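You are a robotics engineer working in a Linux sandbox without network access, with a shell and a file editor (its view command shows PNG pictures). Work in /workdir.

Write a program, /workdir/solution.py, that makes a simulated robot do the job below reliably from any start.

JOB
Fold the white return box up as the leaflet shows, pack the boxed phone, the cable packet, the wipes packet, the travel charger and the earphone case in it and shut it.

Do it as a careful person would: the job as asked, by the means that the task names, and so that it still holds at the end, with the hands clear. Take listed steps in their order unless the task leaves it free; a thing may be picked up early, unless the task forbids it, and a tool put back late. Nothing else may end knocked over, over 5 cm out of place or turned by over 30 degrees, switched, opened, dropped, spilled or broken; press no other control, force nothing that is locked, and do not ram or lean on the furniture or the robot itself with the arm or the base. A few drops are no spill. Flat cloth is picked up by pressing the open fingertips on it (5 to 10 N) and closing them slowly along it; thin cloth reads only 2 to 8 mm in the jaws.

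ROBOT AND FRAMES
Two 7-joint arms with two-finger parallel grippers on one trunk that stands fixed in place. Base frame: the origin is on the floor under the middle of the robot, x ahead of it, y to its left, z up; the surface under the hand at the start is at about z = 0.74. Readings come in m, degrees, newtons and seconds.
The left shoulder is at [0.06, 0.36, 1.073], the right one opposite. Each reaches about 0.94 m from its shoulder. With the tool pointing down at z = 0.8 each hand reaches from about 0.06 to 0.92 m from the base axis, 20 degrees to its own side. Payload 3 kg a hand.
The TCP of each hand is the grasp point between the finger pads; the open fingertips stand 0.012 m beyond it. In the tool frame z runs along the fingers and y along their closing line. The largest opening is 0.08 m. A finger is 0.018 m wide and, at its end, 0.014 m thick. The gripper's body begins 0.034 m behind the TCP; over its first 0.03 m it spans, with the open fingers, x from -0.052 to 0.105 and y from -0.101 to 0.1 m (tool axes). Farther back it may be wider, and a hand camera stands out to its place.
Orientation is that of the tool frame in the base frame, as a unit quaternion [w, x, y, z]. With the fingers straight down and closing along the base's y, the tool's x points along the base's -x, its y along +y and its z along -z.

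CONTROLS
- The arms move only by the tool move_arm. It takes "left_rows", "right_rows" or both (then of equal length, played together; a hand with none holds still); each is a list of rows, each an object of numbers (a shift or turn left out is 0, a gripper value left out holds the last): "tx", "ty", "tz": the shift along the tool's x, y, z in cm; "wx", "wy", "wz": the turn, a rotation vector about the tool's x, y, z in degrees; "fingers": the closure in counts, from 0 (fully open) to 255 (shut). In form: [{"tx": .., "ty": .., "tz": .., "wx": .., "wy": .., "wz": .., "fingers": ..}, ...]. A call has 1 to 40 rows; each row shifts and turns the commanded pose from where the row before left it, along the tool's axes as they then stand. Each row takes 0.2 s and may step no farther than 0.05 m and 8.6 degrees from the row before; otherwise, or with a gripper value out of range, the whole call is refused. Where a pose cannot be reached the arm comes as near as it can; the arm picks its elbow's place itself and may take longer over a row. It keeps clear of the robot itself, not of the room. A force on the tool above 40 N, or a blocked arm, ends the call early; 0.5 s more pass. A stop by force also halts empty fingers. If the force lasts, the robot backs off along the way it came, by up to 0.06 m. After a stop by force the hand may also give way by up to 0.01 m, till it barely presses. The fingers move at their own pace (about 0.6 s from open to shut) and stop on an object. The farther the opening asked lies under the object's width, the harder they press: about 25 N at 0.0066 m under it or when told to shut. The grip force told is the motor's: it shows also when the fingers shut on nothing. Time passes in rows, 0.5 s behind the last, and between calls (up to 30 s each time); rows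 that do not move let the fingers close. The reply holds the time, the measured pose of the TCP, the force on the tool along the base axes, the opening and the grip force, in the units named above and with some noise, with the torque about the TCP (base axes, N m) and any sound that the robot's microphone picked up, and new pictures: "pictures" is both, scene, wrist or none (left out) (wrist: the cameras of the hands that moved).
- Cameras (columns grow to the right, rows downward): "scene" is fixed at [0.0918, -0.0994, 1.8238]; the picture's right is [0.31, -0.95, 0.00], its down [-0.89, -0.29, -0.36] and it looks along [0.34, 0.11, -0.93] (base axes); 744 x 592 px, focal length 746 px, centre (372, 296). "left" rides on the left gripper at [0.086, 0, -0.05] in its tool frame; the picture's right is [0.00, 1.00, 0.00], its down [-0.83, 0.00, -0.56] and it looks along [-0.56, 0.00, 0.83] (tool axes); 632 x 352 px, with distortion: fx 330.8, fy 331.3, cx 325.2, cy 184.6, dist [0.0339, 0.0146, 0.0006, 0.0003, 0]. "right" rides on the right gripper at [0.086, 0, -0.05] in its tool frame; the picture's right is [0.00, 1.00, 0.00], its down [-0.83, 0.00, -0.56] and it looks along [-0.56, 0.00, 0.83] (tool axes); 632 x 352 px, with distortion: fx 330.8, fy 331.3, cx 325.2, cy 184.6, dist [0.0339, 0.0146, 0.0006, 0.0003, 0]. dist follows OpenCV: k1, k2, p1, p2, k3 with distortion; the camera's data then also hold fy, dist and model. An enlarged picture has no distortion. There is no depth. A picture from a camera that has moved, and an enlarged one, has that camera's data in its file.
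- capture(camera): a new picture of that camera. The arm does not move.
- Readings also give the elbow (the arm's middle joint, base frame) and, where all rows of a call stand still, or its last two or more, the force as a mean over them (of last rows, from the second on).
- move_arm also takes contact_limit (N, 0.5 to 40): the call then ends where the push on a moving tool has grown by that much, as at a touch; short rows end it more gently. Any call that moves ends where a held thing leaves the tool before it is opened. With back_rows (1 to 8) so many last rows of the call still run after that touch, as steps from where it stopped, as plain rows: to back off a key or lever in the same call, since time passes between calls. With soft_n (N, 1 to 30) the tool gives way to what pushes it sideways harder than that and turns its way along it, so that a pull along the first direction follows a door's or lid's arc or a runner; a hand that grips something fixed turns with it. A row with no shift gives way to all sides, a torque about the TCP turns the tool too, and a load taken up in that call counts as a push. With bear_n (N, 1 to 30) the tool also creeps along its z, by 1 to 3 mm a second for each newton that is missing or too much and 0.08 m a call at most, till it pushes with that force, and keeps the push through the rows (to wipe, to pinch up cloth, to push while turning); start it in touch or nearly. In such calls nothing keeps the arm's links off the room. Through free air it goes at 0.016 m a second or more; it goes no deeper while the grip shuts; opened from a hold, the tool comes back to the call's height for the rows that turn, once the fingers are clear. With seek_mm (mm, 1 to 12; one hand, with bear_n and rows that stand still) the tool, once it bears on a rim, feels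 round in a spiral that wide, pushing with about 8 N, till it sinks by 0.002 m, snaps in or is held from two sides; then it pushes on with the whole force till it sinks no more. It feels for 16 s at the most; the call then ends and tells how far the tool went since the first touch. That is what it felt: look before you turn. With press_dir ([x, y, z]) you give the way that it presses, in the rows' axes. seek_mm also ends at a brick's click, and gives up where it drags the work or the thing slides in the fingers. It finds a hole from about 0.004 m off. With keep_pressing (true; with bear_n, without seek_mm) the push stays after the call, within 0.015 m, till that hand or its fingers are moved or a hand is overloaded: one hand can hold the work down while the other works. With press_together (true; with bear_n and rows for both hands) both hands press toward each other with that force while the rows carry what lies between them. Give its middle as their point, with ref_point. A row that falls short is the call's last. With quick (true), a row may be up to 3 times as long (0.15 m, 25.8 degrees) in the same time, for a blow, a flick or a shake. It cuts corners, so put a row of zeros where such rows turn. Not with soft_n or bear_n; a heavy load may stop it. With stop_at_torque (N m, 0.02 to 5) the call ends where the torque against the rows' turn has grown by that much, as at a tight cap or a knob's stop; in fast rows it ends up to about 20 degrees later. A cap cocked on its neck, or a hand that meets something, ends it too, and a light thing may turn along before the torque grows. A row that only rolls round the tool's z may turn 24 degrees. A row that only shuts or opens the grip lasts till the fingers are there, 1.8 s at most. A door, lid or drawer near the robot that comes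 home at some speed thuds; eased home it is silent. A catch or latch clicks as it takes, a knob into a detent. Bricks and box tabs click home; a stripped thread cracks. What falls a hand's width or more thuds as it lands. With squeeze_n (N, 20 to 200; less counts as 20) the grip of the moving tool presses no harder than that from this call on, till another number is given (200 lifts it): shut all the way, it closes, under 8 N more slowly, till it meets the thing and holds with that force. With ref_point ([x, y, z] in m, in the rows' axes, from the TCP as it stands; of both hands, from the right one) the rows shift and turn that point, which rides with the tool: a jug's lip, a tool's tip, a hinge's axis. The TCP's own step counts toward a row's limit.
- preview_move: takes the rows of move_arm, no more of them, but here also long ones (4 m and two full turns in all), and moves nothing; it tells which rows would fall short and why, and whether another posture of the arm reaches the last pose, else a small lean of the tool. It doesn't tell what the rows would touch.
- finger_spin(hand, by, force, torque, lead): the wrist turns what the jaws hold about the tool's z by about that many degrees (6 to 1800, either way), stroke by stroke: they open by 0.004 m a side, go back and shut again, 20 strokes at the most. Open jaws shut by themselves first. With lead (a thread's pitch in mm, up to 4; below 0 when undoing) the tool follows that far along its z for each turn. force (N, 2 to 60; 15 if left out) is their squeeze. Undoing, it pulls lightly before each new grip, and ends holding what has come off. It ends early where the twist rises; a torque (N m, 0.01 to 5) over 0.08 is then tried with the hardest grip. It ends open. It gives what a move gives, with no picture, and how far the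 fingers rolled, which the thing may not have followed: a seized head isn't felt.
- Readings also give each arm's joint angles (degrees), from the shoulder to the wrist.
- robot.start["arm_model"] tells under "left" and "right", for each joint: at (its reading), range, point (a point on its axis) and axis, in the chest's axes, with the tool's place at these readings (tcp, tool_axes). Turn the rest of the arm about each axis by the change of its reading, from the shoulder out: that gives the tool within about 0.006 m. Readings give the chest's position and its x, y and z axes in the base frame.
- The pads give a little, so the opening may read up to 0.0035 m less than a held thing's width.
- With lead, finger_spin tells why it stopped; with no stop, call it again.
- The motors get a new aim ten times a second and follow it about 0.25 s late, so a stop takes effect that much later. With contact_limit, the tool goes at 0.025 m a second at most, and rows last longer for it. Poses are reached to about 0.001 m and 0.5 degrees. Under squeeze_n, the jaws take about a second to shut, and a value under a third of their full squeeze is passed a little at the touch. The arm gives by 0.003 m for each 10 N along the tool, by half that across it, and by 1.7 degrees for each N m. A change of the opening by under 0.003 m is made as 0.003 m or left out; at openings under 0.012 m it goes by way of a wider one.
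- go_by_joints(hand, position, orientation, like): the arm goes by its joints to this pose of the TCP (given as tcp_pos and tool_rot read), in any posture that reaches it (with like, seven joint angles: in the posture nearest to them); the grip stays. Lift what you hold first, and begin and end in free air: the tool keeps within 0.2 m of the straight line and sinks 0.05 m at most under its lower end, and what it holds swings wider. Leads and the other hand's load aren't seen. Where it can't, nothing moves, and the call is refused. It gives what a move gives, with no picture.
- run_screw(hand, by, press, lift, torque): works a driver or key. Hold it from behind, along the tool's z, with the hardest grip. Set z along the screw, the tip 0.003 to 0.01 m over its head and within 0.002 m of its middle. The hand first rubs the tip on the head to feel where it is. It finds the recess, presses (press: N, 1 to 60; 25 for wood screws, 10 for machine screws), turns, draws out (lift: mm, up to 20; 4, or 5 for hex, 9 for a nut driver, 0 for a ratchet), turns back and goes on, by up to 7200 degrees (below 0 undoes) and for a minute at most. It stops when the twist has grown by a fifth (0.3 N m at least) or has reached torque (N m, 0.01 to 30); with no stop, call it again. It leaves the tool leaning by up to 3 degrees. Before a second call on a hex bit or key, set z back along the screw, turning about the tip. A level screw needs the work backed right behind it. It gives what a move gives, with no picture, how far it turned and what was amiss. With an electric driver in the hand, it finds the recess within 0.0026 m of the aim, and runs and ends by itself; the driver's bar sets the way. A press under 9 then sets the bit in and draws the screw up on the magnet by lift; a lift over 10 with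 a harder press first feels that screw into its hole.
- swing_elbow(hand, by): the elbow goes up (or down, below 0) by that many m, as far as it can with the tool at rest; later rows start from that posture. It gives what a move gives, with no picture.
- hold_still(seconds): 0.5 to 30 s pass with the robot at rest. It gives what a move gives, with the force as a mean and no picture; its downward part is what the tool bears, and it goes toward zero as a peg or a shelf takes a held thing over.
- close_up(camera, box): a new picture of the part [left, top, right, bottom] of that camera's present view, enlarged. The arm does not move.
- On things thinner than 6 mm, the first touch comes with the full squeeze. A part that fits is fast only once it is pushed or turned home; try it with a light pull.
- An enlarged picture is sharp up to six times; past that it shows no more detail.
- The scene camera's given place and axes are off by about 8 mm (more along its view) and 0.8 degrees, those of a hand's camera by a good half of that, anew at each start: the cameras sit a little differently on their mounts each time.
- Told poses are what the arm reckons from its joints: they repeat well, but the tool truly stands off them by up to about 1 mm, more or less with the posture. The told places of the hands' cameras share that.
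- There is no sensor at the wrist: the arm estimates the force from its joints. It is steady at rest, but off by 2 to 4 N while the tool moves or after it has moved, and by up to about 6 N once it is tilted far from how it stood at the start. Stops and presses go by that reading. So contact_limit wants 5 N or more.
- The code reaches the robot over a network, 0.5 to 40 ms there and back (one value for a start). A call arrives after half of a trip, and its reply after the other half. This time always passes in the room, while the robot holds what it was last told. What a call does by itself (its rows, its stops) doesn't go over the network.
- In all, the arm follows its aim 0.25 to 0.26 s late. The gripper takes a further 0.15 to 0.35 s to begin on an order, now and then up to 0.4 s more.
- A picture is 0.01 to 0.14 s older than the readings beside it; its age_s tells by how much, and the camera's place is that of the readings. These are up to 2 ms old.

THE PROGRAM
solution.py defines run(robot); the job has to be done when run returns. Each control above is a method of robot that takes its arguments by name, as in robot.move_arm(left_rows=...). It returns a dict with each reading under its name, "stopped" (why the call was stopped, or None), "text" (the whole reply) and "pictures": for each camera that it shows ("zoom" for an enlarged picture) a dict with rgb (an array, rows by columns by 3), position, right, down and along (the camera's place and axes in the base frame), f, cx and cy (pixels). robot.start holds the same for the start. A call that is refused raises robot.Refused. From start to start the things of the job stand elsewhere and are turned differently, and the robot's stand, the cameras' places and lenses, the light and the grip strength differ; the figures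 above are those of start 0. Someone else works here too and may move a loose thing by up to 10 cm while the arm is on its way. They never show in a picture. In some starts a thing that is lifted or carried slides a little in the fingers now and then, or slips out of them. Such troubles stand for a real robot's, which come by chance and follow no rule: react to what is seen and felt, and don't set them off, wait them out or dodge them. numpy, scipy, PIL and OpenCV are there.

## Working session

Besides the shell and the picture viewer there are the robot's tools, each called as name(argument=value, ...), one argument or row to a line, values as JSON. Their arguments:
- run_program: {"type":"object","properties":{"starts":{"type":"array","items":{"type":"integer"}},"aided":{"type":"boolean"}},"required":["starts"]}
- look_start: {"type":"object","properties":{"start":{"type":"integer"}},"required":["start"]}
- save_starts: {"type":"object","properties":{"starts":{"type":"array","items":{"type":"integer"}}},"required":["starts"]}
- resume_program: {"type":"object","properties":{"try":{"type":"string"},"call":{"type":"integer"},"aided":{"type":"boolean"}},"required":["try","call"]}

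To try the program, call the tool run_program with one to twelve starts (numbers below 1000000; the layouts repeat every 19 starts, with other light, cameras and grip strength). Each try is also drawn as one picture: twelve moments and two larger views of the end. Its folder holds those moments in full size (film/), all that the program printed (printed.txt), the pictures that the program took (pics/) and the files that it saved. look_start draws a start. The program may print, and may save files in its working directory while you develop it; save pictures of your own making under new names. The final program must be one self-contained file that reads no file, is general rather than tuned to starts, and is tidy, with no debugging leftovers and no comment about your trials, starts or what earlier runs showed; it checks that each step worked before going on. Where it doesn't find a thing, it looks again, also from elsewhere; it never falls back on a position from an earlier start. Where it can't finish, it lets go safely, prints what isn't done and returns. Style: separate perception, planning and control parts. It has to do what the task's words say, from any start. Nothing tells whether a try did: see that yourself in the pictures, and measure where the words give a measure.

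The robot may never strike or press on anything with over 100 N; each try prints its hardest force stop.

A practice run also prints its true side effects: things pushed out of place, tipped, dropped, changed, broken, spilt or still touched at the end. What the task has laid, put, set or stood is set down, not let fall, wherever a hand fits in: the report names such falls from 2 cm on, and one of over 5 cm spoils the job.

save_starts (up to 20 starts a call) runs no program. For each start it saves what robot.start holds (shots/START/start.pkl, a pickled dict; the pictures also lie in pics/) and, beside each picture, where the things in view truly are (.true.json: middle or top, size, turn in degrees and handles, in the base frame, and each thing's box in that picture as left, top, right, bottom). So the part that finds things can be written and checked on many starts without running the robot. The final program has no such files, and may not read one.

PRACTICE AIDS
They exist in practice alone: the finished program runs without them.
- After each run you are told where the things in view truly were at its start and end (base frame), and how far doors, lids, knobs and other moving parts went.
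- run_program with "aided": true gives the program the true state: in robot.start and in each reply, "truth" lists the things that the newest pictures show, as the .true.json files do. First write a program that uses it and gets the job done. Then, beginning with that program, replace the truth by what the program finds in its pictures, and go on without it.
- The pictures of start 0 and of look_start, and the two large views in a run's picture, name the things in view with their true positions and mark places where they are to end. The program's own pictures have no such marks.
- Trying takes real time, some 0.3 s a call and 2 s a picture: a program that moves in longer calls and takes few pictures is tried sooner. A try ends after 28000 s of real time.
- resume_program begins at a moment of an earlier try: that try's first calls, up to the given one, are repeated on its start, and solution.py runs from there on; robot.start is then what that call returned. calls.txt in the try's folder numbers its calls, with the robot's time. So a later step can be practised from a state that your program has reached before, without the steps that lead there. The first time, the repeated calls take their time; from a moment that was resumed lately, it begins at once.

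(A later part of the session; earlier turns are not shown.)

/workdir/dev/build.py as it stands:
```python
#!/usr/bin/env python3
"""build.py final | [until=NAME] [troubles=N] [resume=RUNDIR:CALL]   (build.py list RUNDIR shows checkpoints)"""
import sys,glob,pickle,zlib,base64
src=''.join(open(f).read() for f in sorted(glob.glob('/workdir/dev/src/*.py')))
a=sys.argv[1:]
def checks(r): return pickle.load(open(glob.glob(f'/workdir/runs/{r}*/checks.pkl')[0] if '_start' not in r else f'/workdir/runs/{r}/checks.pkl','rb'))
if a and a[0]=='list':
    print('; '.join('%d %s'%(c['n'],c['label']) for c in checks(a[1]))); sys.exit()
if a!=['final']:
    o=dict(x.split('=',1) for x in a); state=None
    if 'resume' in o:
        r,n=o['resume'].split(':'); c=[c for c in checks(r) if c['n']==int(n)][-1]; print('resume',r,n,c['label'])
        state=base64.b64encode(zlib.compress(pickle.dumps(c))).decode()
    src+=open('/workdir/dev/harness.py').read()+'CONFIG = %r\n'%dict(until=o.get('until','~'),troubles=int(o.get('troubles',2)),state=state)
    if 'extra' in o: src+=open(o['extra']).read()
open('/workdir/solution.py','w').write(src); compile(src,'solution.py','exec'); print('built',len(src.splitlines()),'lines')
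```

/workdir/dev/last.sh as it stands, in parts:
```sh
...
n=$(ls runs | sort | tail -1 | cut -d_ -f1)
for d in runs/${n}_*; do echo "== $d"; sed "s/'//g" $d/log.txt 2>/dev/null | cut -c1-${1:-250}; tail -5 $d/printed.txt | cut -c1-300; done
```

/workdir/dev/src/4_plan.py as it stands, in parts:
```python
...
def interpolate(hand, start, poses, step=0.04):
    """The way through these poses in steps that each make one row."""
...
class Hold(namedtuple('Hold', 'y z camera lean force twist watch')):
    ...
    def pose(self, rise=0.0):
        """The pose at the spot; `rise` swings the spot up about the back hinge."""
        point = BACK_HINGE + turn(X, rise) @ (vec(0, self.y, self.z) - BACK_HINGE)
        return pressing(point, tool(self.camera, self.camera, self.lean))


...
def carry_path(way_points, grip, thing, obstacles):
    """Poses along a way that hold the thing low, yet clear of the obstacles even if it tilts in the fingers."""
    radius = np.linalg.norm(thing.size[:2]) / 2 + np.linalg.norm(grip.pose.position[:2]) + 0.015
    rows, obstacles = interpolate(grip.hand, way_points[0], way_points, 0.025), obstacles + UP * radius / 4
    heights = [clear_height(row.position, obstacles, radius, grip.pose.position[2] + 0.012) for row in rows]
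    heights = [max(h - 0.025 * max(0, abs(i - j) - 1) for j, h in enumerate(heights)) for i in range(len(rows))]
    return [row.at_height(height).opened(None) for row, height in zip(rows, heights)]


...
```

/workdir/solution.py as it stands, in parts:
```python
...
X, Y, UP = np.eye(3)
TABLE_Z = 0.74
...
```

resume_program(
  try="079_start237",
  call=284,
  aided=true,
)

```text
start 237: the program ran to its end; ended at 656 s after 160 calls; force stops 3, the hardest at 40 N; side effects: rb box lid is still touched; boxed phone was let fall 5 cm into its place; picture: runs/081_start237/film.png
truly, at the start (base frame, m): white return box middle [0.499, -0.012, 0.741], turned -157.0 degrees; boxed phone middle [0.463, 0.325, 0.748], turned 149.0 degrees; white return box inside top [0.5, -0.013, 0.743], turned -157.0 degrees; cable packet middle [0.72, 0.128, 0.75], turned 174.0 degrees; wipes packet middle [0.487, -0.516, 0.749], turned 110.0 degrees; travel charger middle [0.363, -0.34, 0.751], turned 20.0 degrees; earphone case middle [0.656, -0.532, 0.751], turned 131.0 degrees; white return box right lid wing middle [0.474, -0.255, 0.741], turned to 0.0 degrees (shut 90.0, open 0.0); white return box left side middle [0.617, 0.038, 0.741], turned to 0.0 degrees (shut 90.0, open 0.0); white return box right back ear middle [0.423, -0.161, 0.741], turned to 0.0 degrees (shut 90.0, open 0.0); white return box left back ear middle [0.659, -0.061, 0.741], turned to 0.0 degrees (shut 90.0, open 0.0); white return box left front ear middle [0.576, 0.137, 0.741], turned to -0.0 degrees (shut 90.0, open 0.0); white return box lid flap middle [0.619, -0.297, 0.741], turned to 0.0 degrees (shut 90.0, open 0.0); white return box lid middle [0.581, -0.207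, 0.741], turned to 0.0 degrees (shut 90.0, open 0.0); white return box back wall middle [0.541, -0.112, 0.741], turned to -0.0 degrees (shut 90.0, open 0.0); white return box front wall middle [0.457, 0.088, 0.741], turned to -0.0 degrees (shut 90.0, open 0.0)
truly, at the end (base frame, m): white return box middle [0.517, 0.036, 0.742], turned -180.0 degrees; boxed phone middle [0.462, 0.329, 0.748], turned 156.0 degrees; white return box inside top [0.517, 0.035, 0.743], turned -180.0 degrees; cable packet middle [0.656, 0.3, 0.75], turned 174.0 degrees; wipes packet middle [0.487, -0.516, 0.749], turned 110.0 degrees; travel charger middle [0.363, -0.34, 0.751], turned 20.0 degrees; white return box back wall middle [0.518, -0.072, 0.741], turned to -0.1 degrees (shut 90.0, open 0.0); white return box lid middle [0.518, -0.175, 0.741], turned to 0.1 degrees (shut 90.0, open 0.0); white return box wall top middle [0.517, 0.115, 0.795], turned to 79.9 degrees (shut 90.0, open 0.0); white return box left back ear middle [0.625, -0.071, 0.768], turned to -9.7 degrees (shut 90.0, open 0.0); white return box right back ear middle [0.406, -0.07, 0.768], turned to -19.9 degrees (shut 90.0, open 0.0); white return box right lid wing middle [0.4, -0.178, 0.742], turned to 0.2 degrees (shut 90.0, open 0.0); white return box left lid wing middle [0.635, -0.178, 0.742], turned to 0.2 degrees (shut 90.0, open 0.0); white return box front wall middle [0.517, 0.118, 0.768], turned to 89.6 degrees (shut 90.0, open 0.0); white return box inner wall middle [0.517, 0.111, 0.77], turned to 99.2 degrees (shut 90.0, open 0.0); white return box lid flap middle [0.518, -0.273, 0.741], turned to 0.0 degrees (shut 90.0, open 0.0)
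truly, parts that move: white return box right lid wing turns from 90 (shut) to 0 (open) degrees: 0 at the start, 0 to 0.2 on the way, 0.2 at the end; white return box left side turns from 90 (shut) to 0 (open) degrees: 0 at the start, 0 to 147.5 on the way, 83.3 at the end; white return box right back ear turns from 90 (shut) to 0 (open) degrees: 0 at the start, -47.8 to 0.1 on the way, -19.9 at the end; white return box left back ear turns from 90 (shut) to 0 (open) degrees: 0 at the start, -26.9 to 0.1 on the way, -9.7 at the end; white return box left front ear turns from 90 (shut) to 0 (open) degrees: -0 at the start, -26.6 to 154.4 on the way, 89.6 at the end; white return box lid flap turns from 90 (shut) to 0 (open) degrees: 0 at the start, 0 to 0 on the way, 0 at the end; white return box lid turns from 90 (shut) to 0 (open) degrees: 0 at the start, -0.2 to 1 on the way, 0.1 at the end; white return box back wall turns from 90 (shut) to 0 (open) degrees: -0 at the start, -1.3 to 0.2 on the way, -0.1 at the end
Trouble folding the inner: the left hand stopped: stopped in row 2 (left hand): the force on the tool passed its limit at 40 N (the readings are from after the stop); the commanded pose is now the measured one.
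Trouble making room: the left hand stopped: stopped in row 4 (left hand): the held thing left the tool; the commanded pose is now the measured one.
Trouble making room: the left hand stopped: stopped in row 4 (left hand): the held thing left the tool; the commanded pose is now the measured one.
```

```bash
cd /workdir; cp dev/final_v3.py solution.py; cut -c1-220 runs/081_start237/log.txt | head -50; grep -n "make_room" runs/081_start237/moves.txt | sed -e 's/raise_front_wall>lift>clear_way>make_room>//' -e 's/q\[[^]]*\]//g' | cut -c1-170
```

```text
264 t433 == raise the front wall
266 t433 look hold moved 2 err[-0.7 0.1] -0.3 ear-+ -15/-10 cpu 0
268 t435 look hold moved 0 err[-0.6 0.0] -0.3 ear-+ -15/-10 ear++ -15/-20 cpu 0
274 t441 look hold moved 0 err[-0.4 -0.0] -0.3 ear-+ -15/-10 ear++ -15/-20 cpu 0
288 t468 look lift moved 0 err[0.2 0.9] -0.3 ear-+ -15/-10 ear++ -15/-20 *inner 0/0 cpu 0
292 t474 ! raise_front_wall>lift stopped in row 2 (left hand): the force on the tool passed its limit at 40 N (the readings are from after the stop); the commanded pose is now the measured one 
292 t474 PRINT Trouble folding the inner: the left hand stopped: stopped in row 2 (left hand): the force on the tool passed its limit at 40 N (the readings are from after the stop); the commanded pose is now the measured
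312 t498 sight move_thing boxed phone err[0.5 0.8] -0.1 wh 1.00 lv 0 mf 0.1 true in box [62.9 -245.6 8.0] -23.7
316 t503 put boxed phone left [0.46 0.28 -24.09] -> [0.46 0.33 -24.33] lean 0
317 t504 ! raise_front_wall>lift>clear_way>make_room>park>move_thing>put stopped in row 4 (left hand): the held thing left the tool; the commanded pose is now the measured one 
319 t506 sight find_fallen boxed phone err[0.5 -0.0] -0.6 wh 0.50 lv 0 mf 0.1 true in box [63.0 -247.6 8.0] -23.7
319 t506 PRINT Trouble making room: the left hand stopped: stopped in row 4 (left hand): the held thing left the tool; the commanded pose is now the measured one.
324 t510 sight move_thing boxed phone err[0.7 0.3] -0.4 wh 1.00 lv 0 mf 0.2 true in box [63.0 -247.6 8.0] -23.7
328 t515 put boxed phone left [0.46 0.28 -24.35] -> [0.46 0.33 -24.60] lean 0
329 t517 ! raise_front_wall>lift>clear_way>make_room>park>move_thing>put stopped in row 4 (left hand): the held thing left the tool; the commanded pose is now the measured one 
331 t518 sight find_fallen boxed phone err[0.1 -0.4] -0.7 wh 0.47 lv 0 mf 0.1 true in box [60.0 -250.6 8.0] -22.7
331 t518 PRINT Trouble making room: the left hand stopped: stopped in row 4 (left hand): the held thing left the tool; the commanded pose is now the measured one.
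336 t523 sight move_thing boxed phone err[0.2 -0.1] -0.4 wh 1.00 lv 0 mf 0.2 true in box [60.0 -250.6 8.0] -22.7
340 t528 put boxed phone left [0.46 0.29 -23.38] -> [0.46 0.33 -23.73] lean 0
346 t537 sight put boxed phone err[0.7 0.3] -0.2 wh 1.00 lv 0 mf 0.1 true in box [56.2 -292.6 8.0] -23.7
353 t546 look hold moved 0 err[0.3 1.0] -0.3 ear-+ -15/-10 *inner 0/0 cpu 0
355 t548 look hold moved 0 err[0.3 1.0] -0.3 ear-+ -15/-10 ear++ -15/-20 cpu 0
361 t554 look hold moved 0 err[0.1 0.9] -0.2 ear-+ -15/-10 ear++ -15/-20 cpu 0
373 t576 look lift moved 0 err[0.0 0.2] -0.3 ear-+ -15/-10 ear++ -15/-20 *inner 14/11 cpu 0
386 t601 look raise_front_wall moved 0 err[-0.3 0.4] -0.2 ear-+ -15/-10 ear++ -15/-20 *inner 26/27 *front 46/46 cpu 1
386 t601 == roll the front wall over and lock it
390 t604 look hold moved 0 err[-0.3 0.6] -0.2 ear-+ -15/-10 cpu 0
392 t606 look hold moved 0 err[-0.2 0.4] -0.2 ear-+ -15/-10 ear++ -15/-20 cpu 0
398 t612 look hold moved 0 err[-0.2 0.5] -0.2 ear-+ -15/-10 ear++ -15/-20 cpu 0
416 t645 ! lock_front_wall  heard: click, click
424 t656 look lock_front_wall moved 1 err[-1.1 1.3] -0.2 ear-+ -15/-10 ear++ -15/-20 inner 93/99 top 87/80 cpu 0
424 t656 end cpu 12 side+ 86 side- 83 front 90 top 80 inner 99 back -0 lid 0 flap 0 wing+ 0 wing- 0 ear++ -20 ear+- 90 ear-+ -10 ear-- 90
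43:307 t491.5 go_by_joints park>move_thing>travel>swing l [38.6 -281.6 330.7] F[0 0 0] w80.0   
44:308 t493.4 go_by_joints park>move_thing>travel>swing l [28.4 -269.6 250.6] F[1 0 1] w80.0   
45:309 t495.2 go_by_joints park>move_thing>travel>swing l [36.4 -256.8 174.6] F[0 0 2] w80.0   
46:310 t497.1 go_by_joints park>move_thing>travel>swing l [60.9 -245.0 105.7] F[-0 0 1] w80.0   
47:311 t497.8 move_arm park>move_thing l [60.8 -244.8 105.9] F[-0 0 1] w80.0   
48:312 t497.8 capture park>move_thing>sight>view>picture   
49:313 t499.0 move_arm park>move_thing>take l [62.3 -246.3 42.8] F[-0 -0 2] w80.0   
50:314 t500.4 move_arm park>move_thing>take l [61.9 -246.1 20.6] F[-1 0 1] w80.0   
51:315 t502.1 move_arm park>move_thing>take l [62.1 -246.0 20.6] F[-1 1 2] w57.8   
52:316 t503.1 hold_still park>move_thing>take>wait l [62.1 -246.0 20.6] F[-2 1 1] w57.8  | r [64.9 366.5 410.2] F[0 -0 1] w80.0   
53:317 t504.2 move_arm park>move_thing>put l [58.2 -276.6 75.0] F[1 2 0] w49.8  stopped in row 4 (left hand): the held thing left the tool; the commanded pose is now the 
54:318 t505.5 move_arm park>move_thing>put>find_fallen l [58.3 -277.1 139.9] F[-0 0 -0] w79.5   
55:319 t505.5 capture park>move_thing>put>find_fallen>sight>view>picture   
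56:320 t506.3 move_arm let_go l [58.3 -277.0 139.8] F[-0 0 -0] w79.5   
57:321 t507.0 move_arm let_go r [64.9 366.4 410.2] F[-2 0 0] w80.0   
58:322 t509.4 go_by_joints park>move_thing>travel>swing l [62.8 -247.4 105.3] F[-0 1 1] w79.5   
59:323 t510.1 move_arm park>move_thing l [62.7 -247.5 105.6] F[-0 1 1] w79.5   
60:324 t510.1 capture park>move_thing>sight>view>picture   
61:325 t511.3 move_arm park>move_thing>take l [62.4 -248.1 42.9] F[-0 -1 2] w79.5   
62:326 t512.7 move_arm park>move_thing>take l [62.2 -248.1 20.6] F[0 1 1] w79.5   
63:327 t514.4 move_arm park>move_thing>take l [62.4 -247.9 20.6] F[-0 1 2] w57.8   
64:328 t515.4 hold_still park>move_thing>take>wait l [62.3 -247.9 20.6] F[-1 -1 3] w57.8  | r [64.9 366.5 410.2] F[-1 -0 -2] w80.0   
65:329 t516.8 move_arm park>move_thing>put l [57.5 -283.2 94.9] F[-0 2 0] w41.7  stopped in row 4 (left hand): the held thing left the tool; the commanded pose is now the
66:330 t518.1 move_arm park>move_thing>put>find_fallen l [57.7 -283.2 140.1] F[-1 0 -1] w79.8   
67:331 t518.1 capture park>move_thing>put>find_fallen>sight>view>picture   
68:332 t519.0 move_arm let_go l [57.8 -283.2 140.0] F[-2 1 -1] w79.8   
69:333 t519.7 move_arm let_go r [64.9 366.4 410.2] F[-1 -0 -0] w80.0   
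70:334 t522.1 go_by_joints park>move_thing>travel>swing l [60.2 -249.9 105.5] F[-1 1 0] w79.8   
71:335 t522.9 move_arm park>move_thing l [60.2 -250.2 105.6] F[-1 0 0] w79.8   
72:336 t522.9 capture park>move_thing>sight>view>picture   
73:337 t524.1 move_arm park>move_thing>take l [59.5 -250.1 42.7] F[-1 -1 1] w79.8   
74:338 t525.5 move_arm park>move_thing>take l [59.7 -250.6 20.6] F[-1 -1 1] w79.8   
75:339 t527.5 move_arm park>move_thing>take l [59.9 -250.4 20.6] F[0 -1 4] w57.6   
76:340 t528.5 hold_still park>move_thing>take>wait l [59.8 -250.4 20.6] F[-1 -1 2] w57.6  | r [64.8 366.4 410.2] F[-0 0 1] w80.0   
77:341 t529.9 move_arm park>move_thing>put l [55.8 -292.5 94.5] F[1 1 -1] w57.6   
78:342 t530.6 move_arm park>move_thing>put>set_down l [55.7 -292.5 94.5] F[0 0 -1] w57.6   
79:343 t534.1 move_arm park>move_thing>put>set_down l [55.7 -292.2 20.6] F[0 -0 2] w57.8   
80:344 t535.4 move_arm park>move_thing>put>set_down l [56.2 -292.7 19.3] F[-1 1 2] w63.7   
81:345 t537.1 move_arm park>move_thing>put l [56.3 -292.9 103.9] F[-1 1 -1] w79.8   
82:346 t537.1 capture park>move_thing>put>sight>view>picture   
```

```bash
cd /workdir; grep -H "sight find_fallen" runs/*/log.txt | sed -e 's/runs\///' -e 's/\/log.txt//' -e 's/err\[[^]]*\]//' | cut -c1-170; echo; grep -H "held thing left" runs/*/printed.txt | sed -e 's/runs\///' -e 's/\/printed.txt//' -e 's/: the held.*//' -e 's/the [a-z]* hand stopped: //' | cut -c1-140; cat dev/x_drop.py
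```

```text
060_start3:488 t700 sight find_fallen wipes packet  0.4 whole 1.00 lv 3 mf 0.1 true in box [-0.5 10.1 12.0] -70.1
060_start3:524 t752 sight find_fallen earphone case  1.9 whole 1.00 lv 14 mf 0.6 true in box [-72.3 -30.8 24.0] 87.9
060_start3:556 t798 sight find_fallen travel charger  0.4 whole 1.00 lv 3 mf 0.7 true in box [59.8 19.6 14.0] 89.9
060_start3:595 t851 sight find_fallen cable packet  0.7 whole 1.00 lv 11 mf 0.3 true in box [32.7 102.6 22.0] 16.0
061_start3:488 t700 sight find_fallen wipes packet None true in box [9.6 170.9 17.0] -66.1
062_start3:488 t701 sight find_fallen wipes packet  -0.3 wh 1.00 lv 7 mf 0.1 tilt 4/5 true in box [9.7 172.9 16.0] -68.1
063_start3:488 t700 sight find_fallen wipes packet  0.7 wh 1.00 lv 0 mf 0.2 tilt 0/180 true in box [-147.4 -32.0 9.0] 83.9
063_start3:538 t774 sight find_fallen earphone case  0.3 wh 1.00 lv 17 mf 0.2 tilt 13/0 true in box [-36.4 -26.5 32.0] -59.2
063_start3:592 t855 sight find_fallen travel charger  -4.4 wh 1.00 lv 3 mf 1.9 true in box [69.4 -45.5 14.0] -80.3
064_start3:545 t782 sight find_fallen cable packet  -0.2 wh 1.00 lv 9 mf 0.3 tilt 20/19 true in box [41.0 92.8 21.0] 19.7
065_start15:470 t681 sight find_fallen travel charger  0.4 wh 1.00 lv 0 mf 0.6 true in box [-243.3 289.6 11.0] 10.2
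070_start24:482 t749 sight find_fallen travel charger  0.5 wh 1.00 lv 0 mf 0.5 true in box [48.0 -279.2 11.0] 80.6
071_start19:538 t869 sight find_fallen earphone case  0.5 wh 1.00 lv 3 mf 0.2 tilt 3/0 true in box [110.4 447.4 11.0] -71.2
081_start237:319 t506 sight find_fallen boxed phone  -0.6 wh 0.50 lv 0 mf 0.1 true in box [63.0 -247.6 8.0] -23.7
081_start237:331 t518 sight find_fallen boxed phone  -0.7 wh 0.47 lv 0 mf 0.1 true in box [60.0 -250.6 8.0] -22.7

053_start9:Trouble packing the travel charger: stopped in row 25 (right hand)
054_start13:Trouble folding the front: stopped in row 5 (left hand)
054_start18:Trouble packing the boxed phone: stopped in row 24 (left hand)
065_start15:Trouble packing the travel charger: stopped in row 5 (right hand)
070_start24:Trouble packing the travel charger: stopped in row 9 (right hand)
071_start19:Trouble packing the earphone case: stopped in row 4 (right hand)
074_start192:Trouble packing the travel charger: stopped in row 8 (right hand)
074_start194:Trouble packing the travel charger: stopped in row 11 (right hand)
074_start197:Trouble packing the wipes packet: stopped in row 21 (right hand)
075_start205:Trouble packing the wipes packet: stopped in row 10 (right hand)
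075_start213:Trouble packing the boxed phone: stopped in row 5 (left hand)
079_start204:Trouble packing the travel charger: stopped in row 7 (right hand)
079_start240:Trouble packing the cable packet: stopped in row 5 (left hand)
079_start244:Trouble packing the wipes packet: stopped in row 20 (right hand)
079_start244:Trouble packing the cable packet: stopped in row 5 (left hand)
079_start244:Trouble packing the cable packet: stopped in row 9 (left hand)
081_start237:Trouble making room: stopped in row 4 (left hand)
081_start237:Trouble making room: stopped in row 4 (left hand)
_DROPS = DROPS
_move = Arms.move
def move(self, ways, *a, **k):
    import sys
    f = sys._getframe(1)
    if f.f_code.co_name == 'put' and f.f_locals['transfer'].floor and f.f_locals['name'] in _DROPS:
        j, (hand, poses) = _S['job'], list(ways.items())[0]
        x, y, yaw = _DROPS.pop(f.f_locals['name']); at = j.box.frame.to_base(vec(x, y, 0) * MM)
        _move(self, ways); last = poses[-1]
        _move(self, {hand: [Pose(vec(*at[:2], last.position[2]), turn(UP, yaw) @ last.axes)]})
        _move(self, {hand: [STILL.opened(self.pose(hand).opening + 0.006), STILL]})
        self.move({hand: [STILL.opened(0.001)]}) if 0 else None
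        self.readings[hand + '_gripper_width'] = 0.001
        raise Failed('dropped on purpose')
    return _move(self, ways, *a, **k)
Arms.move = move
```

```bash
cd /workdir; python3 - <<'E'
p='/workdir/dev/src/4_plan.py'; s=open(p).read()
a='''    """Poses along a way that hold the thing low, yet clear of the obstacles even if it tilts in the fingers."""
    radius = np.linalg.norm(thing.size[:2]) / 2 + np.linalg.norm(grip.pose.position[:2]) + 0.015
    rows, obstacles = interpolate(grip.hand, way_points[0], way_points, 0.025), obstacles + UP * radius / 4
'''
b='''    """Poses along a way that hold the thing low, yet clear of standing panels even if it tilts in the fingers."""
    radius = np.linalg.norm(thing.size[:2]) / 2 + np.linalg.norm(grip.pose.position[:2]) + 0.015
    obstacles = obstacles + np.outer(obstacles[:, 2] > TABLE_Z + 0.046, UP) * radius / 4
    rows = interpolate(grip.hand, way_points[0], way_points, 0.025)
'''
assert a in s; open(p,'w').write(s.replace(a,b))
E
python3 dev/build.py final; cp solution.py dev/final_v4.py; nproc; for s in 0 3 12 14; do (python3 dev/fake.py $s > /tmp/f$s.txt 2>&1 &) ; done; sleep 200; cat /tmp/f0.txt /tmp/f3.txt /tmp/f12.txt /tmp/f14.txt; awk 'length>120' solution.py | head; python3 -m pyflakes solution.py 2>&1 | head; diff dev/final_v3.py solution.py | grep -c '^[<>]'
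```

```text
built 2342 lines
2
START 0 [ 0.286 -0.586  0.522] [0.66 0.05 0.  ] box [0.46 0.03] 163.0 work [  0.42    0.035 180.   ]
   park wipes packet right [ 0.6  -0.19 23.  ] -> [ 0.66 -0.29 23.  ] lean 0
   52 place_blank>shift_blank>make_room>park><genexpr>>move_thing>put {'right leaflet': -0.001}
   park cable packet left [  0.34   0.26 105.  ] -> [ 0.54  0.32 90.  ] lean 30
   tight -9 left place_blank>shift_blank>travel ('q4', 15, 17, -10)
   95 place_blank>shift_blank>slide {'left play': 2.584}
   96 place_blank>shift_blank>inspect>watch>visit>travel>swing {'left play': 2.584}
   97 place_blank>shift_blank>inspect>watch>visit>travel>swing {'left play': 2.584}
   slow lay the flat box between the hands 83
   park earphone case right [  0.35  -0.42 111.  ] -> [  0.42  -0.38 180.  ] lean 30
   slow pack the earphone case 88
   end t=854 calls=588 pics=106 cpu=188
START 3 [ 0.386 -0.582  0.53 ] [0.86 0.01 2.  ] box [0.66 0.03] -175.0 work [   0.572    0.035 -180.   ]
   park travel charger right [   0.5   -0.3 -125. ] -> [   0.45   -0.35 -125.  ] lean 0
   park cable packet left [  0.44   0.12 137.  ] -> [  0.6    0.31 137.  ] lean 0
   park wipes packet right [ 0.67 -0.5  50.  ] -> [ 0.66 -0.38 50.  ] lean 30
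   slow pack the wipes packet 14
   423 pack>action>move_thing>travel>swing {'right play': 2.588}
   424 pack>action>move_thing>travel>swing {'right play': 2.588}
   end t=796 calls=553 pics=102 cpu=51
START 12 [ 0.282 -0.734  0.374] [ 0.74 -0.15 -8.  ] box [ 0.52 -0.16] 159.0 work [  0.51    0.035 180.   ]
   park cable packet left [  0.63   0.16 -21.  ] -> [  0.66   0.28 -21.  ] lean 0
   park boxed phone left [  0.39   0.22 -41.  ] -> [0.78 0.18 0.  ] lean 0
   park earphone case right [   0.66   -0.37 -171.  ] -> [   0.61   -0.36 -171.  ] lean 0
   end t=811 calls=554 pics=101 cpu=47
START 14 [ 0.298 -0.614  0.494] [ 0.75 -0.04 -4.  ] box [ 0.55 -0.05] 170.0 work [  0.502   0.035 180.   ]
   park cable packet left [   0.58    0.28 -122.  ] -> [   0.58    0.33 -122.  ] lean 0
   end t=770 calls=526 pics=98 cpu=53
python3.13: No module named pyflakes
463
```

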